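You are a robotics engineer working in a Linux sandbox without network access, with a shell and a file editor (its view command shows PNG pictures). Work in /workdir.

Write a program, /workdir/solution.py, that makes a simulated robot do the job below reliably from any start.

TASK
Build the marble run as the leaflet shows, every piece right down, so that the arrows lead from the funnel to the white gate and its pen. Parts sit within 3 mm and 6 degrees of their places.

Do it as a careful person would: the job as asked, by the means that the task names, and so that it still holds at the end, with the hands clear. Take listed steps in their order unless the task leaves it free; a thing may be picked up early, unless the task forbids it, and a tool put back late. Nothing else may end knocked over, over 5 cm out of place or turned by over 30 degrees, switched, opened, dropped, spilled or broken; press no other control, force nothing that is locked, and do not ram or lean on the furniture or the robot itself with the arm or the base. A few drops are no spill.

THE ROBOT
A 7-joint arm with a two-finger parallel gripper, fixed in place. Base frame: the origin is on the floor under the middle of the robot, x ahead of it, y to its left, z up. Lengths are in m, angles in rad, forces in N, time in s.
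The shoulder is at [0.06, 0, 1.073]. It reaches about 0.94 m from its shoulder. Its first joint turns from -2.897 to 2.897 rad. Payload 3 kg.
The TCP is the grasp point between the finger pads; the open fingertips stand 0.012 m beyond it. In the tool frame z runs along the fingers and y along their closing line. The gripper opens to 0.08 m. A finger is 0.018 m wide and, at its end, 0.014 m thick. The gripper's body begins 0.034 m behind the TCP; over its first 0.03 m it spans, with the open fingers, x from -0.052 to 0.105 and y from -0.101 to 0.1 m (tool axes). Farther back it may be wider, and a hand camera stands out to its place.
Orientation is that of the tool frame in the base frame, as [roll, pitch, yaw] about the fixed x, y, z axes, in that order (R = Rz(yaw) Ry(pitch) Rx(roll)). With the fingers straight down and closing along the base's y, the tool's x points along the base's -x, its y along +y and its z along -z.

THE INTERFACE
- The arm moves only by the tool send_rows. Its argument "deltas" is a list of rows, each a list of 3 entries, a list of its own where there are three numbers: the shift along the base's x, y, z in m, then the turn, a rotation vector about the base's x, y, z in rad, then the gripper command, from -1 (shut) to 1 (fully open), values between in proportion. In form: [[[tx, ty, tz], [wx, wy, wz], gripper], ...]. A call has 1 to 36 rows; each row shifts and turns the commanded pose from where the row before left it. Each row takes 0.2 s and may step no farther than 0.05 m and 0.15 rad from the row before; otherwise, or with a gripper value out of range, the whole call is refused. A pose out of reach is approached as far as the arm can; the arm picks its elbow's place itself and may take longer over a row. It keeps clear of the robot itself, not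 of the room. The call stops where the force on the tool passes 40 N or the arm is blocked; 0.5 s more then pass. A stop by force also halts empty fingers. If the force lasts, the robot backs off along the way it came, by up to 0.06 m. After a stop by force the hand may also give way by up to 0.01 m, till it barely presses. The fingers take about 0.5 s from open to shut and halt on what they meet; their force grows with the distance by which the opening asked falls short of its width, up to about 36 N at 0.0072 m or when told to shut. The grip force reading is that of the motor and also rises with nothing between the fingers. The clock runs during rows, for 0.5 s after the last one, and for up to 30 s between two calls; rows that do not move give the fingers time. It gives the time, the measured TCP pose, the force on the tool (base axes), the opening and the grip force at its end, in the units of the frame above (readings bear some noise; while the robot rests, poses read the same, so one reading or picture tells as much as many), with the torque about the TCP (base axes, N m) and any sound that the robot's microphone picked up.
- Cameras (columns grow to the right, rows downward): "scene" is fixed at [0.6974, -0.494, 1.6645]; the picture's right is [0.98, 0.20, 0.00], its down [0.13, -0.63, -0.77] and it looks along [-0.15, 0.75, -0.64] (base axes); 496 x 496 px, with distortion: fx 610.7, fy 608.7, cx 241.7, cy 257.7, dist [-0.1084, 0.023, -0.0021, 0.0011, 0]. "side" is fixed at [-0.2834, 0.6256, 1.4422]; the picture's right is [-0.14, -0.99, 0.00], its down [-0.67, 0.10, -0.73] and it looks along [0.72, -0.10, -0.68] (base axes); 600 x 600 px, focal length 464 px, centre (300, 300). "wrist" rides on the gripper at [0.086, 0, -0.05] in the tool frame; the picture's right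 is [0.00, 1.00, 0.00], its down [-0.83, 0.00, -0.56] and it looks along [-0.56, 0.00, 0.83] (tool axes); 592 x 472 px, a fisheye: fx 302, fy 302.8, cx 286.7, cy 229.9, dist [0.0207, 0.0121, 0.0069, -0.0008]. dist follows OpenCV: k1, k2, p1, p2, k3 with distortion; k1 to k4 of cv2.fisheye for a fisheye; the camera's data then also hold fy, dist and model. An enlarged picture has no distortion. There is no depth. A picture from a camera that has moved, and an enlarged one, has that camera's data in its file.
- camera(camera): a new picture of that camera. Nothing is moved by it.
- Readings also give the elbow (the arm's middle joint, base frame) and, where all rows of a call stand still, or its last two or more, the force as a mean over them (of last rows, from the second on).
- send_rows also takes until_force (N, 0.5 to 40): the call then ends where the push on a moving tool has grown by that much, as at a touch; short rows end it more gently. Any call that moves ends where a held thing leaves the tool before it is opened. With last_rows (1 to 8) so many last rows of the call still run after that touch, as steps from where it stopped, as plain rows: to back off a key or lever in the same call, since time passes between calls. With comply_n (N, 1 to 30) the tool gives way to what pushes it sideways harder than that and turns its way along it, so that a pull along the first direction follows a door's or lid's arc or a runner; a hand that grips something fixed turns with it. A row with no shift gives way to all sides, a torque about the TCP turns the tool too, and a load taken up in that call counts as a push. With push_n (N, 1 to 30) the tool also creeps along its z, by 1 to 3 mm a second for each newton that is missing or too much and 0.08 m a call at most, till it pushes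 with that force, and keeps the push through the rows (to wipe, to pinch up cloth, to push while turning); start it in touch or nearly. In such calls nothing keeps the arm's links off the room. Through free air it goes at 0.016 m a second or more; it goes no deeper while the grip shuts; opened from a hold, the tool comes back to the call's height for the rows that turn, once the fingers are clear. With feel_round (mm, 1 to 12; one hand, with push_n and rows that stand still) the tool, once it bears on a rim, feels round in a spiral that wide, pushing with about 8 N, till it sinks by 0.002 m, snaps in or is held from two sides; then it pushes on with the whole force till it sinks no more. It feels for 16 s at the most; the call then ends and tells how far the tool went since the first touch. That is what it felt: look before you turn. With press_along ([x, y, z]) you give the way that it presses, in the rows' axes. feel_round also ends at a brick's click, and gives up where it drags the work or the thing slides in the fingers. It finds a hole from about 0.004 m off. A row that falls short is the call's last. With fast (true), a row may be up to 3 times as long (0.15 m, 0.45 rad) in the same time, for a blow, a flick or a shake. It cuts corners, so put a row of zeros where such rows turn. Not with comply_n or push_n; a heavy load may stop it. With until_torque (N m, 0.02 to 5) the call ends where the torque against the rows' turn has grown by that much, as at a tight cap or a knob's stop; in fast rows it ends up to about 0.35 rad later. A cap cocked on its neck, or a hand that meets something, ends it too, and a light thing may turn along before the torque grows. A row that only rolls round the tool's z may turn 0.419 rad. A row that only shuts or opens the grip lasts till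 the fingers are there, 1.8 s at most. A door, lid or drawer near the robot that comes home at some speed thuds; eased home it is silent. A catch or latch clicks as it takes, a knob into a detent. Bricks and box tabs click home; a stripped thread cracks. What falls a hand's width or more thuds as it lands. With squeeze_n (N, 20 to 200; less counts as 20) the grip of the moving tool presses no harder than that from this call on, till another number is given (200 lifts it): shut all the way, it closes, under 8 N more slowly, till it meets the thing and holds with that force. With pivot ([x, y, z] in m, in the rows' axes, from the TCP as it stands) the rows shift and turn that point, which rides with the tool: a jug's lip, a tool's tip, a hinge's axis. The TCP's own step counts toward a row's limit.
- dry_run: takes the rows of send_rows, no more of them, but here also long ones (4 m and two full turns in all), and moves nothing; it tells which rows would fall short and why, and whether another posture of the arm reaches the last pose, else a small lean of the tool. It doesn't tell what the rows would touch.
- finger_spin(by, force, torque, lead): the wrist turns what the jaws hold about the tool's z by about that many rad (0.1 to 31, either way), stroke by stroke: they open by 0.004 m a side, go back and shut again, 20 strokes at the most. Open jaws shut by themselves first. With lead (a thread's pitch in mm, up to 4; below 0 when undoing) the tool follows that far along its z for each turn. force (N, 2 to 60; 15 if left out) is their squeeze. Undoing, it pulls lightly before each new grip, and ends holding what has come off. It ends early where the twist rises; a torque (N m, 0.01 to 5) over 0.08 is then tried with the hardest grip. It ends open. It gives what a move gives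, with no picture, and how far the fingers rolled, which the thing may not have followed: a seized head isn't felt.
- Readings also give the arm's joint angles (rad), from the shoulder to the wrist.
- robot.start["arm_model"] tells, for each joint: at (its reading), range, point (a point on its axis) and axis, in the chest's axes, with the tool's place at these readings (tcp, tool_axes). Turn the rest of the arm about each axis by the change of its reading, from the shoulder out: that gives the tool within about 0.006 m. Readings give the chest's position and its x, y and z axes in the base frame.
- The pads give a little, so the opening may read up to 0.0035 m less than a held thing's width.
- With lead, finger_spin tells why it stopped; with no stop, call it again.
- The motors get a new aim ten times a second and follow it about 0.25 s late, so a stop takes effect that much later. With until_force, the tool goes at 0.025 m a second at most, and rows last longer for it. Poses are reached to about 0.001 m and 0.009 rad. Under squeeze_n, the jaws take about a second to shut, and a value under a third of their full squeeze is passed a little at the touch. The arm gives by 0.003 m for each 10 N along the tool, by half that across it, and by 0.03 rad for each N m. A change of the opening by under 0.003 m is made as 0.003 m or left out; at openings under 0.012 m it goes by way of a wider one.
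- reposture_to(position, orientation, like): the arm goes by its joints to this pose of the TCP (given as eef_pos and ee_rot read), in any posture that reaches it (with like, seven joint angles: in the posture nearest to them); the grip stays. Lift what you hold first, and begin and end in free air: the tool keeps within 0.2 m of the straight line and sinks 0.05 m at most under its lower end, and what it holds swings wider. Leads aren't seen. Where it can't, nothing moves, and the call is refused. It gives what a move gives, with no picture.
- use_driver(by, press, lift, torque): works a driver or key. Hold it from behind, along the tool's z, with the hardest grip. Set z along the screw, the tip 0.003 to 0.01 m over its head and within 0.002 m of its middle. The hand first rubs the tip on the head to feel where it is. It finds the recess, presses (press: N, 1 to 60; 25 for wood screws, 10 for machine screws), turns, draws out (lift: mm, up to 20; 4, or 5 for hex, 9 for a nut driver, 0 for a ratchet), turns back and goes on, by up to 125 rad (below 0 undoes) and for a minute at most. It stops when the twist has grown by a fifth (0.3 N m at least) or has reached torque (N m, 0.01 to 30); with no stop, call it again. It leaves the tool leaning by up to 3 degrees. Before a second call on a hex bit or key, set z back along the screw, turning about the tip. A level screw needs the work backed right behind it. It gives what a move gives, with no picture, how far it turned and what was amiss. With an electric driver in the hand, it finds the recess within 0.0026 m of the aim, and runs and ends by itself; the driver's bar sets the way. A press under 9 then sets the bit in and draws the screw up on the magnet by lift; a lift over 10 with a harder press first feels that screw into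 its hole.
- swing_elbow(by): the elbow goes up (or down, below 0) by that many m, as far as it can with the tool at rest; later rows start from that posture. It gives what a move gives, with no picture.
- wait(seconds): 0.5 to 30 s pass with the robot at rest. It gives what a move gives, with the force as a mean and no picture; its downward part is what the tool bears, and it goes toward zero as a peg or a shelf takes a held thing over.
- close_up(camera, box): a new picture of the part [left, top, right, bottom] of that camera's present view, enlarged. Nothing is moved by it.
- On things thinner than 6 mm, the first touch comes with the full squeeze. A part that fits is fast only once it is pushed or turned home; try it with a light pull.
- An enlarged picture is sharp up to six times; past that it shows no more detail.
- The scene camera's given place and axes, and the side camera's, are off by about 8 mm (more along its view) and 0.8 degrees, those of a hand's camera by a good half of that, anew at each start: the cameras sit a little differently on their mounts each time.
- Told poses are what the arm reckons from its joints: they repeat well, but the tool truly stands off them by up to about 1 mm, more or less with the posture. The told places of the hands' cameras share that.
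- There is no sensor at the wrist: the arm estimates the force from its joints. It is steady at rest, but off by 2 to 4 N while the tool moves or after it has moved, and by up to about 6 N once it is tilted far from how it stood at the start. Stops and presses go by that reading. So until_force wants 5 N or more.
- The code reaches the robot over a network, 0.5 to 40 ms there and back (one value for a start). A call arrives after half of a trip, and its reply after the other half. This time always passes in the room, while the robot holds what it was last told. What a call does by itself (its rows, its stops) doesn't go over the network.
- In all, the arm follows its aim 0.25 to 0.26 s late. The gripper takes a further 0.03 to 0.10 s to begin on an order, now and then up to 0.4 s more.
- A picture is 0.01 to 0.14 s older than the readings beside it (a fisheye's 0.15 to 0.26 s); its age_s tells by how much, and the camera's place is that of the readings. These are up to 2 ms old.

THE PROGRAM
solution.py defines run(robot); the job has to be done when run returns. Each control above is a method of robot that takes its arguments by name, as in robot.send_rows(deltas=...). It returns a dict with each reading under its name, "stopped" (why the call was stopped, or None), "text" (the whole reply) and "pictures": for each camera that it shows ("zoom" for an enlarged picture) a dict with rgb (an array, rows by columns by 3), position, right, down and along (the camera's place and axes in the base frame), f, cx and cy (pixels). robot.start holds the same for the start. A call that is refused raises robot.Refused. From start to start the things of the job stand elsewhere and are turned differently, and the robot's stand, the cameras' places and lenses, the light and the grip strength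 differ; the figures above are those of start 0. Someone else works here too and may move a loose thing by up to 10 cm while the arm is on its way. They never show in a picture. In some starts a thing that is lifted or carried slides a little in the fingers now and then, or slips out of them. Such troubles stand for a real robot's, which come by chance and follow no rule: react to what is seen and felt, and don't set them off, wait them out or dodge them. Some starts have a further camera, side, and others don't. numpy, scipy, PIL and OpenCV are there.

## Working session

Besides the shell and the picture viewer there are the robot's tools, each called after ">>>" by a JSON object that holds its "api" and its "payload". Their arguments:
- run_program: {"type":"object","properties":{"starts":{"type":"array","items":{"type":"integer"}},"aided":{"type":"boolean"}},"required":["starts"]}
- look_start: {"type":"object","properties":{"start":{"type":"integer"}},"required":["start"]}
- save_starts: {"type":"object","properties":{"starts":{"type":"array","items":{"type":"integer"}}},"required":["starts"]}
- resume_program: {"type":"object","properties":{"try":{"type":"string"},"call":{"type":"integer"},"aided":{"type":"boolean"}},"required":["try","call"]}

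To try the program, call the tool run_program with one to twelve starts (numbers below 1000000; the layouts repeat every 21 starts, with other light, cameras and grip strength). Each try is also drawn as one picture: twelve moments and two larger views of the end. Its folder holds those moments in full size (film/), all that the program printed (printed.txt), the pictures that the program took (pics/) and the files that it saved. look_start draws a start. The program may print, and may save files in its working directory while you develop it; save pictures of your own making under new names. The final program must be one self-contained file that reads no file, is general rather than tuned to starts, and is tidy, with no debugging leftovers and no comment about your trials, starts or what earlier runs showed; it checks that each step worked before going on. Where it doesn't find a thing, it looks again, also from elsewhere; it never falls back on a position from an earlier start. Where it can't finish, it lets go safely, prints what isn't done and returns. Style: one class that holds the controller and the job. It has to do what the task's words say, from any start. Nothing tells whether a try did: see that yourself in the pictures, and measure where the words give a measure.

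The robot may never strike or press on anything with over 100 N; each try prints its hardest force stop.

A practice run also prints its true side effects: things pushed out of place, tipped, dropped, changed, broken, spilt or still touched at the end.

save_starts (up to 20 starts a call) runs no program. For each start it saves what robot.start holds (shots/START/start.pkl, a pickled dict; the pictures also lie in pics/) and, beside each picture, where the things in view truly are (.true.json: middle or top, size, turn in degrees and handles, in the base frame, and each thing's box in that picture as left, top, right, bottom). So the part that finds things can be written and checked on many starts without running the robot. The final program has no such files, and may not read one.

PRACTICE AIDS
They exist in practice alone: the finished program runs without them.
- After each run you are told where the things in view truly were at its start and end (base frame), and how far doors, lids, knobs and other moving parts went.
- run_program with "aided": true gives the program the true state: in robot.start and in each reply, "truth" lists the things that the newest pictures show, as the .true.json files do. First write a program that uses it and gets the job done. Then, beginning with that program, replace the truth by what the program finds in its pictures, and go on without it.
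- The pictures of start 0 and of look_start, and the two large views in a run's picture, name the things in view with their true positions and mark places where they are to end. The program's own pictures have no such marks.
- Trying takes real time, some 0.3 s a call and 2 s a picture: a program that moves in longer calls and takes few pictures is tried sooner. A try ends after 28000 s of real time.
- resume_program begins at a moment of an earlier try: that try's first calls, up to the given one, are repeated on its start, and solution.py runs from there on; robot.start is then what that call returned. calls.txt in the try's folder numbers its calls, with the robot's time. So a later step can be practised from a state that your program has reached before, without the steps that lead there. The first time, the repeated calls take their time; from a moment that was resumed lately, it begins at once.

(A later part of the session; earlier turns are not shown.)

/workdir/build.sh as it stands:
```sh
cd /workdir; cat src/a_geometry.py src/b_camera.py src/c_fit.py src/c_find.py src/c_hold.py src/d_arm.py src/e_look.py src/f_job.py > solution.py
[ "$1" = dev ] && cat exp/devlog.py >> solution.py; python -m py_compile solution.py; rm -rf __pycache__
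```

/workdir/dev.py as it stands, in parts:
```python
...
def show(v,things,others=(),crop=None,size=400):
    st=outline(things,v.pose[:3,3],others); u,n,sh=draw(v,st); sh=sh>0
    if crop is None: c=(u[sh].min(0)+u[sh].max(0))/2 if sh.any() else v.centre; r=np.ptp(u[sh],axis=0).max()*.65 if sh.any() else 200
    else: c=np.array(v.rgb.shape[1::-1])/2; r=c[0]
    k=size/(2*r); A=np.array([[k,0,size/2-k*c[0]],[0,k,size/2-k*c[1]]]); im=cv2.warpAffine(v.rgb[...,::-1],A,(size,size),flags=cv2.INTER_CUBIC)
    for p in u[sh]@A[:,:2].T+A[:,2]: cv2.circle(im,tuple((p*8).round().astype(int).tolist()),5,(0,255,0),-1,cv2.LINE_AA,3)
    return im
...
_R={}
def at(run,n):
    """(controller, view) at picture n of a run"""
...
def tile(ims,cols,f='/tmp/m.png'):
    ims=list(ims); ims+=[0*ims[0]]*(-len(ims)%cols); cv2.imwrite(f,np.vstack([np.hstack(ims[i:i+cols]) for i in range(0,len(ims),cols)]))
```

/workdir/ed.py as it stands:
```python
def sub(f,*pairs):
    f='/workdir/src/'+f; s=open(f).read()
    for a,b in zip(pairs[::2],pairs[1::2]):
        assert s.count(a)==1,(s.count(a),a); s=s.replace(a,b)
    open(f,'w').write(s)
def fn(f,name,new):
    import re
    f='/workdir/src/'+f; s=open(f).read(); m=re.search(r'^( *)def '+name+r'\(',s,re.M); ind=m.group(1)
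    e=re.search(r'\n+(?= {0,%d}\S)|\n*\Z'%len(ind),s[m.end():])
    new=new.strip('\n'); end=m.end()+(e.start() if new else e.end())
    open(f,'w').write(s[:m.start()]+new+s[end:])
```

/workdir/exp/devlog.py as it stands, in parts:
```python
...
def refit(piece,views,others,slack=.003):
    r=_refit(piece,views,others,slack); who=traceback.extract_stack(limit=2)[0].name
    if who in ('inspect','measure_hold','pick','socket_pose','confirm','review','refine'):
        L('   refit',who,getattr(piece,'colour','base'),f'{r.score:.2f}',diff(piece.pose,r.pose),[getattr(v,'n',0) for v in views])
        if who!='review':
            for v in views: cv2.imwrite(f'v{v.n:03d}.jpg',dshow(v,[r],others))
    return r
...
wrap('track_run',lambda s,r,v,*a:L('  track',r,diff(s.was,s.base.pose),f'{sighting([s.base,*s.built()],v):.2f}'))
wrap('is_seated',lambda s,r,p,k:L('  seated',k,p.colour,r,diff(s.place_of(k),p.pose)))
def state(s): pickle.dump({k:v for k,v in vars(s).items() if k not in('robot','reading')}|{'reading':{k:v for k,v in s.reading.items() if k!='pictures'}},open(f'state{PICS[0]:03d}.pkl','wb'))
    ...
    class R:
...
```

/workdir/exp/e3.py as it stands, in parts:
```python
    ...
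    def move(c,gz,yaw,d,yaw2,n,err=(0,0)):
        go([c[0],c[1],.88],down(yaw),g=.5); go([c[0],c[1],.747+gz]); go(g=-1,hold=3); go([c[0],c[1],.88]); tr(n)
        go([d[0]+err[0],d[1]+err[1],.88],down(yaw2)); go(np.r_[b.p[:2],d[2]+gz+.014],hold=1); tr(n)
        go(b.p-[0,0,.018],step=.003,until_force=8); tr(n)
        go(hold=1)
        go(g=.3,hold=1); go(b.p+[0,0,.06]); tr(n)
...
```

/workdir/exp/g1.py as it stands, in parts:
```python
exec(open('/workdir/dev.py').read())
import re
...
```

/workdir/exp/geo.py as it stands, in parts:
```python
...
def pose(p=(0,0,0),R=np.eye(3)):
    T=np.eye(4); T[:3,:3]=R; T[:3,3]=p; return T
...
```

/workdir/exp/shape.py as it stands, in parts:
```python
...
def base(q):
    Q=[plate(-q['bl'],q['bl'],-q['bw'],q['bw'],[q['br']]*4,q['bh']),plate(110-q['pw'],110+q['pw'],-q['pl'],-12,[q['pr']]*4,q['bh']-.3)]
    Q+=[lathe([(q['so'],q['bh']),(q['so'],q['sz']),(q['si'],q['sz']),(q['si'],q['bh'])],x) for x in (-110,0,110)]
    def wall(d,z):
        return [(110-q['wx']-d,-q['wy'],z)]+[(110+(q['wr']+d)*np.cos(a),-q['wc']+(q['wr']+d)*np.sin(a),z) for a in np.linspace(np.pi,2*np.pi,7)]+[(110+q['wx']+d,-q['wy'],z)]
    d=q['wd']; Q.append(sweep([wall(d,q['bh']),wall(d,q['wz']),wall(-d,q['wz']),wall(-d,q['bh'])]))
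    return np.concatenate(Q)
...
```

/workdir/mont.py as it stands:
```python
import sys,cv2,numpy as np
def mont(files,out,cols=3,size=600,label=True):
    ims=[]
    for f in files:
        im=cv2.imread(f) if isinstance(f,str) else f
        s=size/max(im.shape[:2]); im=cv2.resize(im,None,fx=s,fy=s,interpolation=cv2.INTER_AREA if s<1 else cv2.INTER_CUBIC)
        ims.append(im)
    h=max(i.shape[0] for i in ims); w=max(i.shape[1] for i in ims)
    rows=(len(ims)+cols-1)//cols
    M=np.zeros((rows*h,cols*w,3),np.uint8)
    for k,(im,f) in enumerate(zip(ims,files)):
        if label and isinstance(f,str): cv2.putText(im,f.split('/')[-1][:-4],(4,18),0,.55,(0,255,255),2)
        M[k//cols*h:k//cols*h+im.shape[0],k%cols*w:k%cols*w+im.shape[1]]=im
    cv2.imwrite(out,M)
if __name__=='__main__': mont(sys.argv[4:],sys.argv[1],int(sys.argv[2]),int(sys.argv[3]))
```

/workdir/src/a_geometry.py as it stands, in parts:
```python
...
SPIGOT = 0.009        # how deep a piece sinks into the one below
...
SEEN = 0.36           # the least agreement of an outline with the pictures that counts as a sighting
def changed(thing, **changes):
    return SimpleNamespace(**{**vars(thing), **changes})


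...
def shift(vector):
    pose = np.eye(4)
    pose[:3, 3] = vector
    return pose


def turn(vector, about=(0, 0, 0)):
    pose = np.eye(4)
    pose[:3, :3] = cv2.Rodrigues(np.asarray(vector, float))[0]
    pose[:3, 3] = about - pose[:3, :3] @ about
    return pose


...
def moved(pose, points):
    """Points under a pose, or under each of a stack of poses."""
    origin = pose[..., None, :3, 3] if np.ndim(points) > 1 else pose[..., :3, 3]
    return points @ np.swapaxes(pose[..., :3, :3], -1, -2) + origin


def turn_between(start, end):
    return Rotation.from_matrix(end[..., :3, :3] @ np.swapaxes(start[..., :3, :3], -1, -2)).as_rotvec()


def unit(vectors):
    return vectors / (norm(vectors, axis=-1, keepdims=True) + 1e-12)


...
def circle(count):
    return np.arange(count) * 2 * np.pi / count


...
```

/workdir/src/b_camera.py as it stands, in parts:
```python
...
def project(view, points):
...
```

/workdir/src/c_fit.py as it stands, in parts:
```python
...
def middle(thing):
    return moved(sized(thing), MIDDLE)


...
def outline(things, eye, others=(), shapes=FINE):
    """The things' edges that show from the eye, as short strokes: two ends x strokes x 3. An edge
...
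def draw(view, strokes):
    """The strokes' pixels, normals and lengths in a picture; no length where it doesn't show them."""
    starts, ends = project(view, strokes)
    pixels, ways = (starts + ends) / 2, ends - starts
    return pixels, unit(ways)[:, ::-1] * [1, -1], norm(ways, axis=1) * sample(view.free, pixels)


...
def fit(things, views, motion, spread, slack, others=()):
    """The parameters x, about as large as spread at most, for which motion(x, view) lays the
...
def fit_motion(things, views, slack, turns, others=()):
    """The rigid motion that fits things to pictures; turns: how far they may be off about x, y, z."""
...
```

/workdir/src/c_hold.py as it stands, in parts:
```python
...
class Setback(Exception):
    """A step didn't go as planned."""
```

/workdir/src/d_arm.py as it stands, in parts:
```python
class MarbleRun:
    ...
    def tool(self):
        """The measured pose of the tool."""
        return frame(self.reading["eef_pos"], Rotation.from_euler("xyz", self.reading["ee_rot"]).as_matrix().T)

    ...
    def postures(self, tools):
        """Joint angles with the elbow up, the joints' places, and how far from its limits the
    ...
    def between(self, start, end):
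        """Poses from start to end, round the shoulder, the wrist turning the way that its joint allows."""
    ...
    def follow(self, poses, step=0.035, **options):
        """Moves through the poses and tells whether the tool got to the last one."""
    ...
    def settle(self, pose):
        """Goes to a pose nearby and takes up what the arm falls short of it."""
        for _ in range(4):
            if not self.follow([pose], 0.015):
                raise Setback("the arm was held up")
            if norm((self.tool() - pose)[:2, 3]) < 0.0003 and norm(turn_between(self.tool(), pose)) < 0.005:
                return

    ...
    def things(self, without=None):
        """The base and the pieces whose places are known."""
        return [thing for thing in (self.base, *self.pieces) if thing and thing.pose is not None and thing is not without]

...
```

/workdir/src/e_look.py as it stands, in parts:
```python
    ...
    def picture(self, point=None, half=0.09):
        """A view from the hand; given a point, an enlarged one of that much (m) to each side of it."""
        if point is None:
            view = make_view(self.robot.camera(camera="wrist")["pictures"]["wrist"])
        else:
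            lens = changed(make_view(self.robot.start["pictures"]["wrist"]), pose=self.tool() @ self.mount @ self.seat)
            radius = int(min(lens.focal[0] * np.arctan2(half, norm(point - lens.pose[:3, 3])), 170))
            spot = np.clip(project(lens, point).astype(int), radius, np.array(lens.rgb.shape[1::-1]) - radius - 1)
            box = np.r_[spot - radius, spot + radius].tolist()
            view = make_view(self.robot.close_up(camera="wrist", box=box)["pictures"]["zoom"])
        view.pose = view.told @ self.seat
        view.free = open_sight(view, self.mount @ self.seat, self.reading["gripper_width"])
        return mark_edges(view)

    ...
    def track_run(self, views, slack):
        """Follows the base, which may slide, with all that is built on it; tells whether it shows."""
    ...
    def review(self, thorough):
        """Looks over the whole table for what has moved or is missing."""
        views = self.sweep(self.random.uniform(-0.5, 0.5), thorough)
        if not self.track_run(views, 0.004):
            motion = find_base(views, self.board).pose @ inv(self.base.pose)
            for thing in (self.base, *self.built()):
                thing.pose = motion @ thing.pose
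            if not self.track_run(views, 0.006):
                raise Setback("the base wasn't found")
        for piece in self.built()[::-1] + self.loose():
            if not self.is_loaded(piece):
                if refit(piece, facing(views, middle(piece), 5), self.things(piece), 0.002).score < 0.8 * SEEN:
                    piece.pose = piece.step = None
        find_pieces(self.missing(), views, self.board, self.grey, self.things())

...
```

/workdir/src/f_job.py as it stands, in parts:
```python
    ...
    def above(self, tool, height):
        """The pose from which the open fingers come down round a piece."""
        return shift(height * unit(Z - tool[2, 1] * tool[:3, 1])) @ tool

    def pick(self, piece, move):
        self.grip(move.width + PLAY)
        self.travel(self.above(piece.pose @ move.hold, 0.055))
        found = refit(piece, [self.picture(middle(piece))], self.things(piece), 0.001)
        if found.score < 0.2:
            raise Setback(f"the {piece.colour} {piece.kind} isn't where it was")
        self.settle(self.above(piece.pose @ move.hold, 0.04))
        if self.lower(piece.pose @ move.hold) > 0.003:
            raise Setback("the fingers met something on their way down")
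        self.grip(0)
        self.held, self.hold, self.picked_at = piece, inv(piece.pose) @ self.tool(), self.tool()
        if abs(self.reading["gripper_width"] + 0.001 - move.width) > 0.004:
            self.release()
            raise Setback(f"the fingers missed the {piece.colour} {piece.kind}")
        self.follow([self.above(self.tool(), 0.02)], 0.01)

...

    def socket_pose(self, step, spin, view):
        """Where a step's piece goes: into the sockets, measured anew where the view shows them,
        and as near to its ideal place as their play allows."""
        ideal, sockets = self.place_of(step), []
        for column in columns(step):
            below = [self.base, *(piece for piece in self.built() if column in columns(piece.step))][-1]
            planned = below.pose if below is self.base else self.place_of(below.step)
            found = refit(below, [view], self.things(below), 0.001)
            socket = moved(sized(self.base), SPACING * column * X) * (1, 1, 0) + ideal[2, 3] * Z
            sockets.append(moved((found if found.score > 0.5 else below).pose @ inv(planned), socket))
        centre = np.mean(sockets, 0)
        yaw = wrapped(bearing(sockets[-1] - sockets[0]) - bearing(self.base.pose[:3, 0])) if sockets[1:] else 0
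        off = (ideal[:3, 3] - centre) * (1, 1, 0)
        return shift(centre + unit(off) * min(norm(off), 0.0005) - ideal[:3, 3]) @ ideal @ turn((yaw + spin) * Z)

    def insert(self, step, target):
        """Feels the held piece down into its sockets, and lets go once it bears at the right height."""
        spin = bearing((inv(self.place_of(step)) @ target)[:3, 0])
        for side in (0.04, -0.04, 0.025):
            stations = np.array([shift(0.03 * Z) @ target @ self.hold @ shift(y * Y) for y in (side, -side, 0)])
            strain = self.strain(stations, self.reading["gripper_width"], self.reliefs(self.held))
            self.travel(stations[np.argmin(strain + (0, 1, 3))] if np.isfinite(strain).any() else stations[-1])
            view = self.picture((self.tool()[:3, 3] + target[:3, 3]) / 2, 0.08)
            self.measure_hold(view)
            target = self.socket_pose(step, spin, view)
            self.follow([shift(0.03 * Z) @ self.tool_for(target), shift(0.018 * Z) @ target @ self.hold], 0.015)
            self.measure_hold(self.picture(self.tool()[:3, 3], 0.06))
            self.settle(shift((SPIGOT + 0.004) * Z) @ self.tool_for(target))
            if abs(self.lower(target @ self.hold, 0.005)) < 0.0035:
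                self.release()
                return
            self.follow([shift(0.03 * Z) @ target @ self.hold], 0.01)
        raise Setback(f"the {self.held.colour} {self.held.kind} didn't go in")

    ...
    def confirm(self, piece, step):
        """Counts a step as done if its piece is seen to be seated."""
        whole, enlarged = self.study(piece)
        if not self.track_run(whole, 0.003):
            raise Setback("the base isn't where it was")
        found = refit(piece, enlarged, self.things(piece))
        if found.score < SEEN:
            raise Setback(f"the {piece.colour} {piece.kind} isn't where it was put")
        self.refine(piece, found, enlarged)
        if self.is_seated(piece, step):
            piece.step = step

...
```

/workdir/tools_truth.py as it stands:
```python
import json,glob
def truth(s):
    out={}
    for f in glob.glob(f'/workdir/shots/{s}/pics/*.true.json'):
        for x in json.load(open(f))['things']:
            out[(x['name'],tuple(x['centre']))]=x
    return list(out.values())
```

>>> {"api": "run_program", "payload": {"starts": [4]}}

```text
start 4: the program ran to its end; ended at 1015 s after 793 calls; force stops 0; side effects: none; picture: runs/013_start4/film.png
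truly, at the start (base frame, m): marble run base middle [0.435, 0.35, 0.762], turned -48.0 degrees; blue marble tube middle [0.167, 0.371, 0.762], turned 129.0 degrees; blue marble tube middle [0.317, 0.586, 0.774], turned 82.0 degrees; white marble gate middle [0.432, 0.163, 0.774], turned -151.0 degrees; blue marble tube middle [0.199, 0.472, 0.774], turned 151.0 degrees; red marble chute middle [0.699, 0.243, 0.772], turned -138.0 degrees; green marble chute middle [0.361, 0.646, 0.774], turned 135.0 degrees; yellow marble tube middle [0.468, 0.068, 0.769], turned -94.0 degrees; orange marble chute middle [0.18, 0.573, 0.774], turned -148.0 degrees; yellow marble tube middle [0.776, 0.076, 0.769], turned -6.0 degrees; purple marble chute middle [0.554, 0.426, 0.774], turned 125.0 degrees; teal marble spire middle [0.284, 0.228, 0.759], turned -160.0 degrees; yellow marble tube middle [0.677, 0.076, 0.774], turned 69.0 degrees; pink marble funnel middle [0.585, 0.165, 0.773], turned -43.0 degrees
truly, at the end (base frame, m): marble run base middle [0.435, 0.35, 0.762], turned -49.0 degrees; blue marble tube middle [0.383, 0.451, 0.821], turned -116.0 degrees; blue marble tube middle [0.383, 0.451, 0.785], turned 172.0 degrees; white marble gate middle [0.529, 0.286, 0.785], turned -49.0 degrees; blue marble tube middle [0.456, 0.368, 0.785], turned 148.0 degrees; red marble chute middle [0.492, 0.327, 0.821], turned -49.0 degrees; green marble chute middle [0.42, 0.41, 0.857], turned -49.0 degrees; yellow marble tube middle [0.529, 0.287, 0.857], turned -133.0 degrees; orange marble chute middle [0.42, 0.409, 0.893], turned 132.0 degrees; yellow marble tube middle [0.529, 0.287, 0.965], turned -49.0 degrees; purple marble chute middle [0.493, 0.327, 0.929], turned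 132.0 degrees; teal marble spire middle [0.383, 0.45, 0.931], turned 50.0 degrees; yellow marble tube middle [0.529, 0.287, 0.893], turned 42.0 degrees; pink marble funnel middle [0.529, 0.286, 1.0], turned -78.0 degrees; blue work board middle [0.44, 0.355, 0.749], turned -48.0 degrees; marble run leaflet middle [0.512, 0.728, 0.879], turned -39.0 degrees
Setback: the blue tube didn't go in.
The marble run is built.
```

```bash
cd /workdir && python lg.py 013 | cut -c1-220; grep swing runs/013*/log.txt | head -8
```

```text
== 013_start4
SURVEY scale 0.9989 base (434.9 350.2 762.3) (-48.3) missing []
 seat[-64.6, 135.3, -11.0] NOT
0 blue t0 fin (5.1 5.0)  L-1.2 w32.4 L1.3 seat[0.3, 0.1, 1.1] seat[-256.5, 102.0, -9.6] NOT
1 blue t0 fin (5.0 5.0)  L0.7 w32.4 L9.2 L9.8 L9.7
[167] SETBACK the blue tube didnt go in pic 39 build>advance>insert
 L0.0
SURVEY scale 0.9989 base (435.4 350.2 762.1) (-48.5) missing []
 seat[122.2, -335.3, -11.0] NOT
1 blue t0 fin (5.0 5.0)  L-0.5 w32.7 L0.5 seat[-0.3, 0.3, 0.3] seat[-96.0, -122.1, -11.4] yaw-103.8 NOT
2 white t0 fin (15.2 15.0)  L-0.4 w32.4 L-1.2 seat[0.1, 0.3, 0.2] yaw0.0 seat[-217.3, -79.6, -60.2] NOT
3 blue t90 park (15.4 15.0)  L1.6 w31.1 L-0.2 <insp blue 0.76 2.6 [81, 83]> seat[-160.1, -7.4, -54.2] NOT
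3 blue t90 park (39.9 50.0)  L-0.4 w31.7
[356]    follow True False short (0.2 -0.3 -0.7) q [-1.4, 1.1, 1.1, 2.4, -0.2, 0.2, -1.6] F [0.0, -1.5, -2.7]
 L-0.2 seat[195.1, -416.7, -46.2] NOT
3 blue t0 fin (5.0 5.0)  L-0.5 w32.4 L-0.7 seat[0.0, 0.6, 0.5] seat[206.0, -82.9, -48.4] yaw-89.5 NOT
4 red t3 fin (3.1 0.0)  L-0.8 w23.7 L0.1 seat[0.0, 0.7, 0.3] yaw0.3 seat[-58.7, 237.4, -82.6] yaw-176.3 NOT
5 green t0 park (0.1 0.0)  L-0.2 w31.1 L0.3 seat[-165.0, 86.7, -82.6] yaw71.0 NOT
5 green t0 fin (10.1 10.0)  L-0.2 w23.7 L0.4 seat[0.9, 1.2, 1.2] yaw-0.4 seat[-60.4, -217.0, -88.2] NOT
6 yellow t0 fin (10.1 10.0)  L0.4 w32.4 L0.2 seat[-0.3, 0.6, 1.1] seat[-239.6, 163.9, -116.8] yaw81.1 NOT
7 orange t0 fin (0.4 0.0)  L-0.7 w23.5 L-1.1 seat[0.8, 0.9, 1.3] yaw-0.3 seat[148.2, -210.7, -117.3] NOT
8 yellow t1 fin (0.9 0.0)  L0.7 w32.0 L0.6 seat[-0.4, 0.9, 1.1] seat[-99.6, -222.2, -170.2] NOT
9 teal t116 park (18.5 18.4)  L-0.4 w31.5 L-0.9 seat[-240.6, 81.6, -165.4] NOT
9 teal t116 fin (56.3 60.0)  L-0.1 w30.8 L0.4 seat[1.1, 1.6, 0.8] seat[62.3, 100.0, -155.5] yaw-6.8 NOT
10 purple t0 park (0.4 0.0)  <pick purple 0.37 1.7 [179]> L0.3 w32.0 <meas purple 0.31 1.9 [180]> L0.4 seat[-192.8, 285.6, -153.2] yaw-131.9 NOT
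10 purple t0 fin (0.0 0.0)  L0.8 w23.5 L2.8 <conf purple 0.74 3.5 [189, 191]> seat[0.5, 0.0, 1.2] yaw-0.5 seat[245.7, -210.7, -194.6] NOT
11 yellow t1 fin (4.4 5.0)  L-1.1 w31.5 L-0.2 seat[-0.4, -0.5, 1.2] seat[56.1, -121.2, -224.5] NOT
12 pink t0 fin (5.4 5.0)  L0.9 w58.2 L1.2 seat[-0.0, 0.0, 1.8] seat[0.2, 0.6, 1.2]
[1040] END 13 clock 1014.6
   min insp 0.55 refi 0.55 pick 0.37 hold 0.63 sock 0.0 track 0.54 conf 0.67 revi 0.56 swings 6 worst [462.4, 0.0]
[216]     swing [0.44, -0.693] [0.396, -0.553] (-8.5 85.4 -12.1) (-5.4 64.5 -7.1) (0.4 -0.4 0.4)
[359]     swing [1.096, 1.066] [0.469, 0.316] (-76.8 -252.0 -140.1) (-5.7 -39.9 -2.9) (0.2 0.5 0.1)
[704]     swing [-0.401, -0.803] [-0.361, -0.665] (47.1 -77.2 -13.2) (38.0 -59.2 -7.0) (0.3 0.1 -0.9)
[898]     swing [-0.527, -1.145] [-0.229, -0.503] (86.8 -117.7 -36.1) (18.0 -29.7 -2.1) (-0.4 -0.1 0.3)
[903]     swing [0.559, -0.611] [0.515, -0.459] (-8.5 79.3 -13.1) (-6.6 57.2 -5.9) (-0.3 -0.4 0.1)
[964]     swing [0.635, -0.918] [0.401, -0.192] (-43.6 130.4 -36.1) (-6.6 21.2 -1.4) (-0.1 -0.5 -0.5)
```

```bash
cd /workdir && sed -i "s/wrap('is_seated',lambda s,r,p,k:L(/wrap('is_seated',lambda s,r,p,k:norm((s.place_of(k)-p.pose)[:3,3])>.03 or L(/" exp/devlog.py; awk '/PLAN 1 blue/{c++} c==1' runs/013_start4/log.txt | grep -v "measure_hold.*(-\?0.0 -\?0.0 -\?0.[01])" | head -24 | cut -c7-100 | sed 's/refit //'; grep -B4 "PLAN 1 blue" runs/013_start4/log.txt | head -3;  grep -m1 track runs/013_start4/log.txt; python mont.py /tmp/m.png 3 400 runs/013_start4/v034.jpg runs/013_start4/v035.jpg runs/013_start4/v037.jpg runs/013_start4/v179.jpg runs/013_start4/v180.jpg runs/013_start4/v187.jpg
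```

```text
PLAN 1 blue tube (198.5 472.1 777.3) tilt 0 final hold (0.0 0.3 36.0) leans (5.0 5.0) clock 14
   pick blue 0.74 (0.7 -0.5 -2.0)(2.2 -0.8 -1.2) [33]
  lower (0.7) xy (0.8 0.1)
  grip 0.0324 21.2
   measure_hold blue 0.71 (0.5 -1.1 -0.7)(1.0 -1.1 -2.9) [34]
   measure_hold blue 0.71 (3.6 1.6 2.3)(0.2 -1.5 -2.0) [34]
   socket_pose base 0.43 (-0.3 0.3 -0.2)(-1.1 0.8 0.6) [34]
   measure_hold blue 0.66 (-0.1 -0.2 -0.2)(-0.0 -0.1 -2.4) [35]
   measure_hold blue 0.78 (3.1 2.9 2.7)(-1.2 1.1 -2.9) [35]
  lower (9.2) xy (1.1 0.4)
   measure_hold blue 0.83 (-0.2 0.0 0.2)(-0.1 0.1 -1.2) [36]
   measure_hold blue 0.83 (-0.2 0.0 0.2)(-0.1 0.1 -1.2) [36]
   socket_pose base 0.45 (-0.0 -0.3 -0.1)(-0.1 0.6 -0.1) [36]
   measure_hold blue 0.77 (0.4 0.1 0.4)(0.0 -0.1 2.5) [37]
   measure_hold blue 0.77 (0.4 0.1 0.4)(0.0 -0.1 2.5) [37]
  lower (9.8) xy (0.0 0.3)
   measure_hold blue 0.84 (-0.5 -0.3 0.0)(-0.1 -0.0 -1.6) [38]
   measure_hold blue 0.84 (-0.5 -0.3 0.0)(-0.1 -0.0 -1.6) [38]
   socket_pose base 0.40 (-0.6 -0.2 -0.5)(-0.7 0.9 -0.1) [38]
   measure_hold blue 0.78 (0.0 0.5 0.1)(0.1 -0.0 -0.2) [39]
   measure_hold blue 0.78 (0.0 0.5 0.1)(0.1 -0.0 -0.2) [39]
  lower (9.7) xy (1.0 0.6)
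SETBACK the blue tube didn't go in pic 39 build>advance>insert
  lower (0.0) xy (1.1 0.5)
[116]   seated 0 blue True (0.3 0.1 1.1)(0.3 -0.8 142.4)
[123]    refit inspect blue 0.71 (-0.5 -0.7 0.9)(-0.5 0.4 -5.4) [30, 32]
[123]    refit refine blue 0.71 (-0.1 0.2 -0.0)(0.3 0.3 -7.8) [30, 32]
[116]   track True (-0.4 1.7 -0.3)(0.1 0.0 -0.1) 0.60
```

View /tmp/m.png

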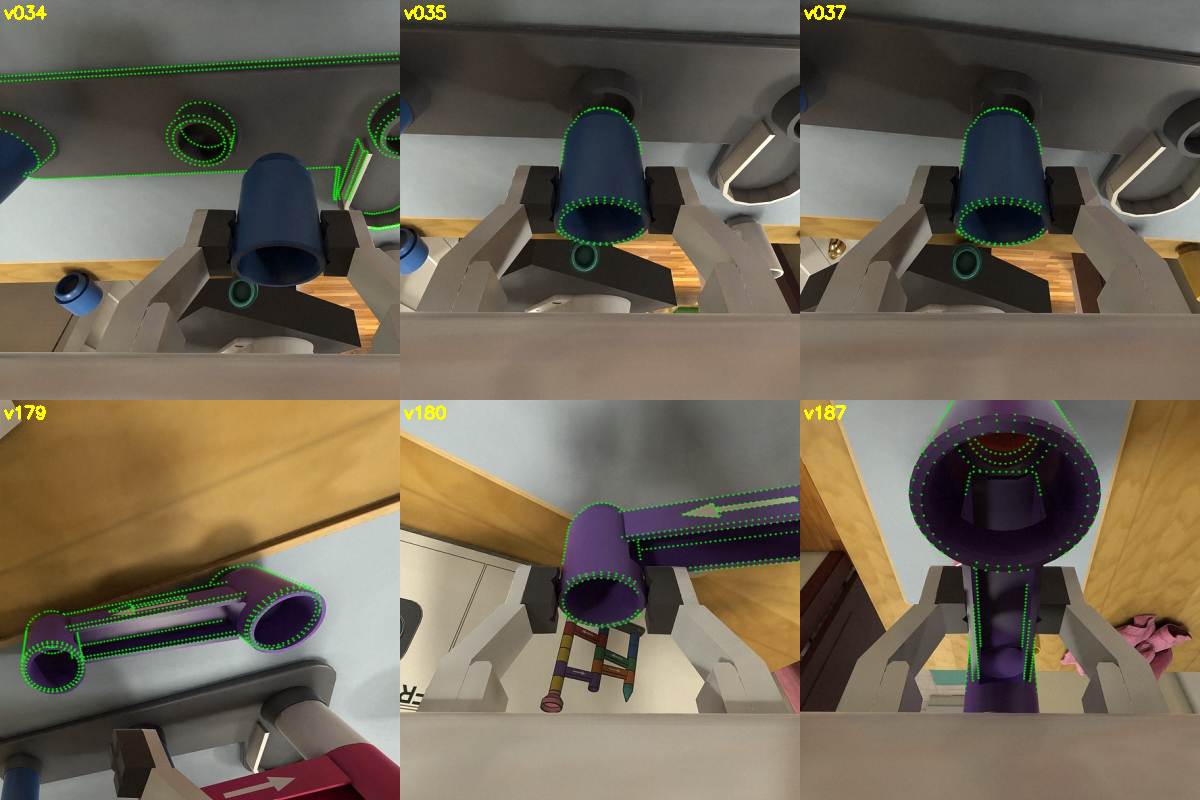

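```bash
cd /workdir && cat > exp/h1.py <<'E'
exec(open('/workdir/dev.py').read())
run='013_start4'; s0,_=at(run,34); s1,_=at(run,36); ims=[]
for n in (34,35,37):
    s,v=at(run,n); v2=changed(v,rgb=np.uint8(255*(v.rgb/255.)**.55))
    for h in (s0.hold,s1.hold):
        p=changed(s.held,pose=s.tool()@inv(h)); ims.append(show(v2,[p],size=330))
    d=unit(v.pose[:3,3]-middle(p)); p=changed(s.held,pose=s.tool()@inv(s0.hold))
    out=[]
    for k in range(-4,9,2):
        r=refit(changed(p,pose=shift(d*k/1000)@p.pose),[v],[],.0007); out.append(f'{(middle(r)-middle(p))@d*1e3:.1f}:{r.score:.2f}')
    print(n,*out)
tile(ims[:4],4)
print(inv(s0.hold)[:3],inv(s1.hold)[:3],sep='\n')
E
python exp/h1.py; grep SURVEY runs/01[13]_start4/log.txt | cut -c1-130; grep "measure_hold" runs/013_start4/log.txt | awk 'NR%3!=0' | awk '{print $4,$5,$6,$7,$8}' | cut -d')' -f1 | paste - - - - | head -12
```

```text
34 -3.9:0.62 -0.7:0.71 0.8:0.56 1.0:0.58 2.6:0.44 4.7:0.24 6.8:0.19
35 -3.4:0.55 -1.1:0.66 0.6:0.52 0.9:0.51 3.4:0.34 5.0:0.27 6.6:0.15
37 -3.3:0.53 -0.2:0.77 -0.1:0.65 1.4:0.53 3.5:0.44 5.2:0.34 7.2:0.21
[[ 0.053  0.995 -0.085  0.003]
 [ 0.999 -0.053  0.004 -0.001]
 [-0.001 -0.085 -0.996  0.036]]
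[[-0.118  0.99  -0.083  0.003]
 [ 0.993  0.118  0.003  0.   ]
 [ 0.013 -0.082 -0.997  0.037]]
runs/011_start4/log.txt:[69] SURVEY seat (-0.7 7.2 -2.7) (2.2 -0.7 -3.5) scale 1.0001 base (435.0 350.2 762.7) (-48.4) missing []
runs/013_start4/log.txt:[72] SURVEY seat (-0.7 7.0 -1.8) (1.6 -1.5 -4.5) scale 0.9989 base (434.9 350.2 762.3) (-48.3) missing []
runs/013_start4/log.txt:[205] SURVEY seat (-0.7 7.0 -1.8) (1.6 -1.5 -4.5) scale 0.9989 base (435.4 350.2 762.1) (-48.5) missing []
blue 0.83 (0.2 -0.4 -0.2	blue 0.83 (0.2 -0.4 -0.2	blue 0.83 (0.1 0.2 0.1	blue 0.83 (0.1 0.2 0.1
blue 0.71 (0.5 -1.1 -0.7	blue 0.71 (3.6 1.6 2.3	blue 0.66 (-0.1 -0.2 -0.2	blue 0.78 (3.1 2.9 2.7
blue 0.83 (-0.2 0.0 0.2	blue 0.83 (-0.2 0.0 0.2	blue 0.77 (0.4 0.1 0.4	blue 0.77 (0.4 0.1 0.4
blue 0.84 (-0.5 -0.3 0.0	blue 0.84 (-0.5 -0.3 0.0	blue 0.78 (0.0 0.5 0.1	blue 0.78 (0.0 0.5 0.1
blue 0.82 (0.9 0.5 0.9	blue 0.78 (0.9 -0.2 0.2	blue 0.74 (-0.2 0.7 -1.1	blue 0.74 (-0.2 0.7 -1.1
white 0.77 (-0.2 0.5 0.5	white 0.59 (-0.2 0.3 -0.8	white 0.69 (0.1 -0.3 -0.2	white 0.61 (0.3 0.9 -0.4
blue 0.73 (0.2 0.4 -0.3	blue 0.73 (0.2 0.4 -0.3	blue 0.53 (-0.8 -2.2 0.1	blue 0.65 (1.0 2.2 -0.9
blue 0.83 (-0.8 0.6 -0.4	blue 0.70 (-0.9 0.6 -1.5	blue 0.85 (-0.0 0.0 0.1	blue 0.85 (-0.0 0.0 0.1
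red 0.72 (-0.5 -0.4 -0.3	red 0.44 (0.3 -1.0 4.0	red 0.71 (0.0 -0.0 0.2	red 0.71 (0.0 -0.0 0.2
green 0.81 (-0.4 0.2 0.2	green 0.81 (-0.4 0.2 0.2	green 0.79 (-0.8 0.2 0.3	green 0.47 (-0.2 -0.5 -1.8
green 0.79 (0.1 -0.3 0.2	green 0.79 (0.1 -0.3 0.2	yellow 0.87 (-0.1 -0.5 0.8	yellow 0.87 (-0.6 -0.2 0.1
yellow 0.84 (-0.1 -0.2 -0.3	yellow 0.84 (-0.1 -0.2 -0.3	orange 0.68 (-0.2 -0.1 -0.1	orange 0.68 (-0.2 -0.1 -0.1
```

View /tmp/m.png

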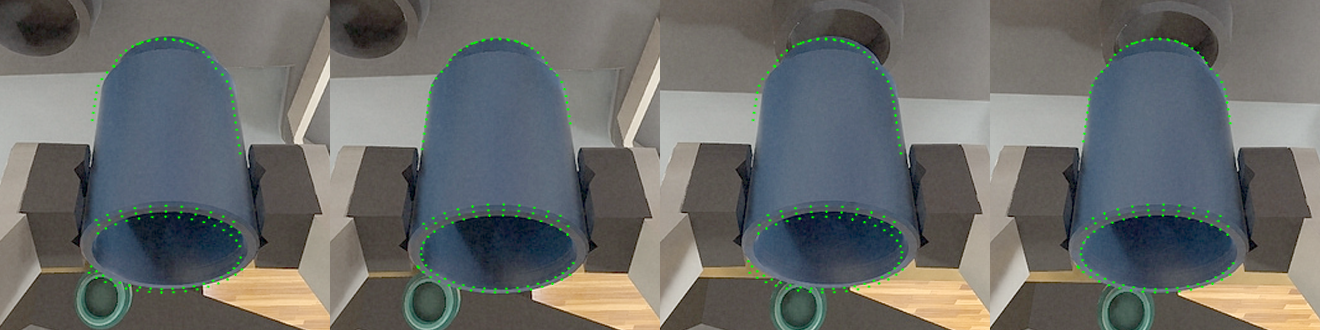

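```bash
cd /workdir && cat > exp/h2.py <<'E'
exec(open('/workdir/dev.py').read())
run='013_start4'; ims=[]; b0=at(run,20)[0].base
def d(a,b): return ((inv(a)@b)[:3,3]*1e3).round(1), np.degrees(turn_between(np.eye(4),inv(a)@b)).round(2)
for n in (34,36,37):
    s,v=at(run,n); im=np.uint8(255*(v.rgb[...,::-1]/255.)**.5).copy(); u,_,sh=draw(v,outline([s.base],v.pose[:3,3],s.things(s.base)))
    c=project(v,moved(s.base.pose,.015*Z)); A=np.array([[3,0,200-3*c[0]],[0,3,170-3*c[1]]]); im=cv2.warpAffine(im,A,(400,340),flags=cv2.INTER_CUBIC)
    for p in u[sh>0]@A[:,:2].T+A[:,2]: cv2.circle(im,tuple((p*8).round().astype(int).tolist()),7,(0,255,0),-1,cv2.LINE_AA,3)
    ims.append(im); print(n,'tracked',*d(b0.pose,s.base.pose),'held',(moved(inv(b0.pose)@s.tool()@inv(s.hold),0*Z)*1e3).round(1))
    for sl in (.001,.003): print('    fit',*d(b0.pose,fit_motion([s.base],[v],sl,(.002,.002,.03),s.things(s.base))@s.base.pose))
tile(ims,3)
s,_=at(run,28)
for ns in ([25,27],[26,28],[25,26,27,28]):
    V=[at(run,n)[1] for n in ns]; m=fit_motion([s.base],V,.003,(.002,.002,.03),s.things(s.base)); print(ns,[v.dist is None for v in V],*d(b0.pose,m@s.base.pose))
E
python exp/h2.py
```

```text
34 tracked [-1.6  0.8 -0.3] [ 0.05  0.12 -0.09] held [38.7 -2.2 41.1]
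    fit [-1.3  0.6 -0.2] [-0.04  0.14  0.39]
    fit [0.7 0.6 0.9] [ 0.06  0.12 -0.09]
36 tracked [-1.6  0.8 -0.3] [ 0.05  0.12 -0.09] held [-40.7  -3.7  40.4]
    fit [-1.6  0.6 -0.2] [-0.03  0.27 -0.12]
    fit [-0.5  2.2  1.1] [0.07 0.28 0.25]
37 tracked [-1.6  0.8 -0.3] [ 0.05  0.12 -0.09] held [-1.8  0.7 28.6]
    fit [-2.1  0.1  0.1] [0.08 0.05 0.24]
    fit [0.2 1.8 1.4] [ 0.06  0.4  -0.13]
[25, 27] [False, False] [-1.6  0.8 -0.3] [ 0.05  0.12 -0.09]
[26, 28] [True, True] [-1.2  0.7  2. ] [-0.27 -0.07  0.04]
[25, 26, 27, 28] [False, True, False, True] [-1.3  0.3  1.5] [-0.06  0.03 -0.22]
```

View /tmp/m.png

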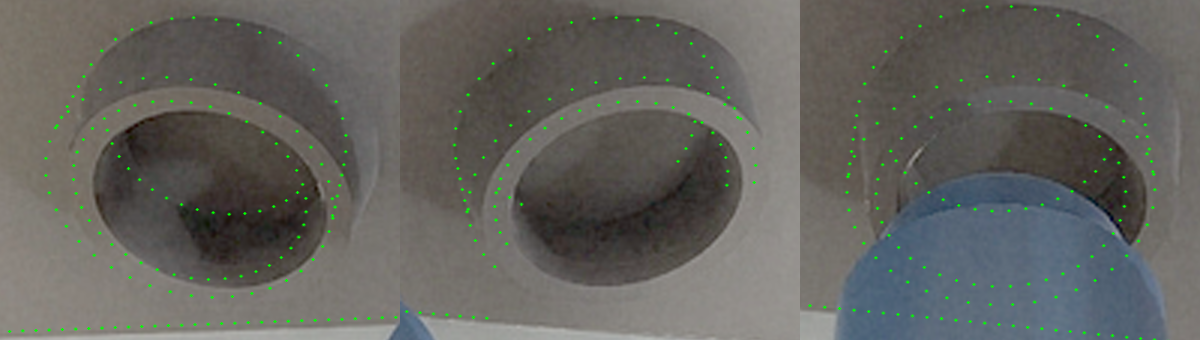

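```bash
cd /workdir && cat > exp/h3.py <<'E'
exec(open('/workdir/dev.py').read())
run=sys.argv[1]; s,_=at(run,20); R=_R[run]; b0=s.base
D=np.array([np.r_[norm((r[0].told-r[2]@s.mount)[:3,3]),norm(turn_between(r[0].told,r[2]@s.mount))] for r in R.values()])*1e3
print('moved after reading: median,90%,max',np.percentile(D,[50,90,100],axis=0).round(2).tolist())
for n in list(range(5,19))+[20,25,26,27,28,29,31]+list(range(40,48)):
    t,v=at(run,n)
    if draw(v,outline([b0],v.pose[:3,3]))[2].sum()<300: continue
    def motion(x,view): return v.pose@turn([x[0],x[1],0])@inv(v.pose)
    x=fit([b0],[v],motion,np.array([.02,.02]),.003,t.things(t.base) if t.base else s.things(s.base)); q=t.postures(t.tool()[None])[0][0]
    print(n,(x*1e3).round(1),'d%.2f'%norm(v.pose[:3,3]-b0.pose[:3,3]),'mv',D[n-1].round(1),end=' | ' if n%2 else '\n')
E
python exp/h3.py 013_start4; echo; grep -h lower runs/013_start4/log.txt | sed 's/.*lower//' | paste -sd' ' | cut -c1-900; cat runs/013_start4/pics/$(ls runs/013_start4/pics | grep json | sed -n 30p) | tr -d ' \n' | cut -c1-400; echo; sed -n '74,90p' runs/013_start4/calls.txt | paste -sd' '
```

```text
moved after reading: median,90%,max [[0.33, 1.57], [0.47, 2.31], [0.72, 3.0]]
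6 [-0.1 -0. ] d0.37 mv [0.4 1.4]
7 [-0.2 -0.3] d0.36 mv [0.5 2. ] | 8 [ 0.4 -1. ] d0.53 mv [0.3 0.7]
9 [-0.4  1.7] d0.53 mv [0.4 1.8] | 10 [-0.9  1.1] d0.37 mv [0.1 1.7]
11 [-0.7 -0.3] d0.37 mv [0.3 1.9] | 12 [0.7 0.2] d0.54 mv [0.3 1.3]
13 [ 1.2 -0.4] d0.22 mv [0.4 0.8] | 14 [0.  0.3] d0.22 mv [0.3 1.3]
15 [ 0.2 -0.3] d0.22 mv [0.5 2.1] | 16 [ 0.  -0.4] d0.22 mv [0.3 2.2]
17 [-0.7  2.3] d0.22 mv [0.4 1.3] | 18 [-0.8 -1.3] d0.30 mv [0.3 2. ]
20 [ 0.5 -2.5] d0.24 mv [0.3 1.2]
25 [-3.4  6. ] d0.28 mv [0.4 1.3] | 26 [-7.4  4.5] d0.28 mv [0.4 1.7]
27 [ 1.8 -2.5] d0.23 mv [0.2 1.8] | 28 [ 1.1 -2. ] d0.23 mv [0.3 1.8]
29 [-1.6  0.8] d0.37 mv [0.4 2. ] | 31 [-1.2  1.9] d0.25 mv [0.4 0.9] | 41 [0.9 0.6] d0.40 mv [0.3 1.5] | 42 [0.9 0.3] d0.40 mv [0.4 2. ]
44 [-2.4 -0.5] d0.49 mv [0.3 0.9]
45 [-1.1 -0.8] d0.36 mv [0.5 0.7] | 46 [ 0.6 -0.7] d0.40 mv [0.1 2.1]
47 [0.8 0.3] d0.57 mv [0.1 1.8] | 
 (-1.2) xy (-0.3 0.1)  (1.3) xy (0.7 0.1)  (0.7) xy (0.8 0.1)  (9.2) xy (1.1 0.4)  (9.8) xy (0.0 0.3)  (9.7) xy (1.0 0.6)  (0.0) xy (1.1 0.5)  (-0.5) xy (-0.6 -1.1)  (0.5) xy (0.1 -0.1)  (-0.4) xy (-0.1 -0.1)  (-1.2) xy (0.1 -0.1)  (1.6) xy (-0.1 0.6)  (-0.2) xy (-0.5 -0.1)  (-0.4) xy (-0.3 0.3)  (-0.2) xy (0.4 -0.5)  (-0.5) xy (0.0 -1.0)  (-0.7) xy (0.5 -0.4)  (-0.8) xy (-0.4 0.3)  (0.1) xy (0.1 0.3)  (-0.2) xy (0.4 -0.1)  (0.3) xy (-0.2 1.0)  (-0.2) xy (-0.2 -0.5)  (0.4) xy (0.4 0.1)  (0.4) xy (0.5 -0.5)  (0.2) xy (0.3 -0.3)  (-0.7) xy (0.7 -0.1)  (-1.1) xy (0.5 -0.0)  (0.7) xy (0.5 -0.1)  (0.6) xy (0.0 0.6)  (-0.4) xy (0.2 -0.4)  (-0.9) xy (-0.1 1.1)  (-0.1) xy (0.3 0.0)  (0.4) xy (0.2 -0.5)  (0.3) xy (-0.4 0.6)  (0.4) xy (0.5 0.3)  (0.8) xy (-0.8 0.4)  (2.8) xy (0.2 -0.7)  (-1.1) xy (-0.2 0.9)  (-0.2) xy (0.0 -0.4)  (0.9) xy (0.9 0.3)  (1.2) xy (0.7 0.2)
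{"position":[0.4667,0.3217,0.9713],"right":[-0.8404,-0.5419,0.0067],"down":[-0.4111,0.6457,0.6435],"along":[-0.353,0.5381,-0.7654],"f":302.0,"cx":286.7,"cy":229.9,"fy":302.8,"dist":[0.0207,0.0121,0.0069,-0.0008],"model":"fisheye","age_s":0.216}

74 119.0 s send_rows 75 119.0 s close_up 76 119.9 s send_rows 77 120.7 s send_rows 78 121.4 s send_rows 79 122.1 s send_rows 80 123.7 s send_rows 81 125.0 s send_rows 82 126.1 s send_rows 83 132.5 s send_rows 84 133.3 s send_rows 85 133.4 s camera 86 133.4 s close_up 87 136.5 s send_rows 88 137.2 s send_rows 89 137.3 s camera 90 137.3 s close_up
```

```bash
cd /workdir && grep -E "camera|close_up" runs/013_start4/calls.txt | sed -n '25,26p'; cat > solution.py <<'E'
import numpy as np, cv2
def run(robot):
    P=[]
    for i in range(4):
        r=robot.camera(camera="wrist"); P.append(r["pictures"]["wrist"]); w=robot.wait(seconds=0.5)
        print(P[-1]["position"],P[-1]["along"],w["joint angles"])
    g=[np.float32(cv2.cvtColor(p["rgb"],cv2.COLOR_RGB2GRAY))[60:316,160:416] for p in P]
    for a in g[:-1]: print(np.round(np.array(cv2.phaseCorrelate(a.copy(),g[-1].copy(),cv2.createHanningWindow((256,256),5))[0])/.302,1))
E
```

```text
85 133.4 s camera
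86 133.4 s close_up
```

>>> {"api": "resume_program", "payload": {"try": "013_start4", "call": 84}}

```text
start 4: the program ran to its end; ended at 137 s after 8 calls; force stops 0; side effects: none; picture: runs/014_start4/film.png
truly, at the start (base frame, m): marble run base middle [0.435, 0.35, 0.762], turned -48.0 degrees; blue marble tube middle [0.167, 0.371, 0.762], turned 129.0 degrees; blue marble tube middle [0.317, 0.586, 0.774], turned 82.0 degrees; white marble gate middle [0.432, 0.163, 0.774], turned -151.0 degrees; blue marble tube middle [0.199, 0.472, 0.774], turned 151.0 degrees; red marble chute middle [0.699, 0.243, 0.772], turned -138.0 degrees; green marble chute middle [0.361, 0.646, 0.774], turned 135.0 degrees; yellow marble tube middle [0.468, 0.068, 0.769], turned -94.0 degrees; orange marble chute middle [0.18, 0.573, 0.774], turned -148.0 degrees; yellow marble tube middle [0.776, 0.076, 0.769], turned -6.0 degrees; purple marble chute middle [0.554, 0.426, 0.774], turned 125.0 degrees; teal marble spire middle [0.284, 0.228, 0.759], turned -160.0 degrees; yellow marble tube middle [0.677, 0.076, 0.774], turned 69.0 degrees; pink marble funnel middle [0.585, 0.165, 0.773], turned -43.0 degrees
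truly, at the end (base frame, m): marble run base middle [0.435, 0.35, 0.762], turned -48.0 degrees; blue marble tube middle [0.167, 0.371, 0.762], turned 129.0 degrees; blue marble tube middle [0.383, 0.451, 0.785], turned 172.0 degrees; white marble gate middle [0.432, 0.163, 0.774], turned -151.0 degrees; blue marble tube middle [0.199, 0.472, 0.774], turned 151.0 degrees; red marble chute middle [0.699, 0.243, 0.772], turned -138.0 degrees; green marble chute middle [0.361, 0.646, 0.774], turned 135.0 degrees; yellow marble tube middle [0.468, 0.068, 0.769], turned -94.0 degrees; orange marble chute middle [0.18, 0.573, 0.774], turned -148.0 degrees; yellow marble tube middle [0.776, 0.076, 0.769], turned -6.0 degrees; purple marble chute middle [0.554, 0.426, 0.774], turned 125.0 degrees; teal marble spire middle [0.284, 0.228, 0.759], turned -160.0 degrees; yellow marble tube middle [0.677, 0.076, 0.774], turned 69.0 degrees; pink marble funnel middle [0.585, 0.165, 0.773], turned -43.0 degrees; blue work board middle [0.44, 0.355, 0.749], turned -48.0 degrees; marble run leaflet middle [0.512, 0.728, 0.879], turned -39.0 degrees
[0.2923 0.3247 0.9716] [ 0.3752  0.5258 -0.7634] [0.658, 0.014, 0.291, 2.492, -0.003, 0.531, 0.003]
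[0.2924 0.3247 0.9715] [ 0.3752  0.5258 -0.7634] [0.658, 0.014, 0.291, 2.492, -0.003, 0.531, 0.003]
[0.2924 0.3247 0.9715] [ 0.3752  0.5258 -0.7634] [0.658, 0.014, 0.291, 2.492, -0.003, 0.531, 0.003]
[0.2924 0.3247 0.9715] [ 0.3752  0.5258 -0.7634] [0.658, 0.014, 0.291, 2.492, -0.003, 0.531, 0.003]
[-4.7 -2.5]
[0.1 0.1]
[0.1 0.1]
```

```bash
cd /workdir && python - <<'E'
from ed import *
sub('e_look.py','''        if point is None:
            view = make''','''        self.reading = self.robot.wait(seconds=0.5)    # pictures are older than the readings beside them
        if point is None:
            view = make''',
"        if not self.track_run(views, 0.004):","        if not self.track_run(views, 0.004):")
fn('d_arm.py','settle','''
    def approach(self, pose):
        """Comes down to a pose nearby in short moves, each taking up what the one before missed."""
        if not all(self.follow([shift(rise * Z) @ pose], 0.012) for rise in (0.008, 0.004, 0)):
            raise Setback("the arm was held up")
''')
s=open('src/f_job.py').read().replace('self.settle(','self.approach(')
open('src/f_job.py','w').write(s)
sub('f_job.py',"def socket_pose(self, step, spin, view):","def socket_pose(self, step, spin, view, slack):",
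"self.things(below), 0.001)","self.things(below), slack)","found.score > 0.5 else","found.score > SEEN else",
"for side in (0.04, -0.04, 0.025):","for side, slack in ((0.04, 0.001), (-0.04, 0.002), (0.025, 0.003)):",
"self.socket_pose(step, spin, view)","self.socket_pose(step, spin, view, slack)",
"shift(0.018 * Z) @ target @ self.hold], 0.015)","shift(0.024 * Z) @ target @ self.hold], 0.015)",
"(SPIGOT + 0.004)","(SPIGOT + 0.003)",
"self.track_run(whole, 0.003)","self.track_run(whole + enlarged, 0.003)",
"self.approach(self.above(piece.pose @ move.hold, 0.04))","self.approach(self.above(piece.pose @ move.hold, 0.038))")
E
sh build.sh dev; grep -B6 "follow True" runs/013_start4/log.txt | grep -E "PLAN|pick" | cut -c1-170; python - <<'E'
exec(open('/workdir/dev.py').read())
s,v=at('013_start4',84); t,_=at('013_start4',85); P=s.between(s.tool(),t.tool()); q,_,sp=s.postures(P); print(np.c_[q,sp][::5].round(1), q[-1].round(1))
E
```

```text
[336] PLAN 3 blue tube (223.2 442.7 768.7) tilt 90 park(577.2 32.2 752.2) hold (-0.1 2.3 40.9) leans (39.9 50.0) clock 382.0
[339]    refit pick blue 0.75 (-0.9 0.1 -1.0)(-1.0 0.2 0.3) [84]
[[ 1.4  0.3  0.   2.4 -1.3  0.7 -0.6  0.5]
 [ 1.   0.3  0.   2.5 -1.2  0.4 -0.6  0.2]
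 [ 0.7  0.3  0.   2.5 -1.   0.1 -0.7 -0.1]
 [ 0.7  0.3  0.   2.5  1.2  0.1 -2.5 -0.1]
 [ 0.4  0.3  0.   2.4  1.4  0.4 -2.6  0.2]
 [ 0.   0.4  0.   2.3  1.5  0.7 -2.6  0.5]] [-0.1  0.4  0.   2.3  1.5  0.8 -2.6]
```

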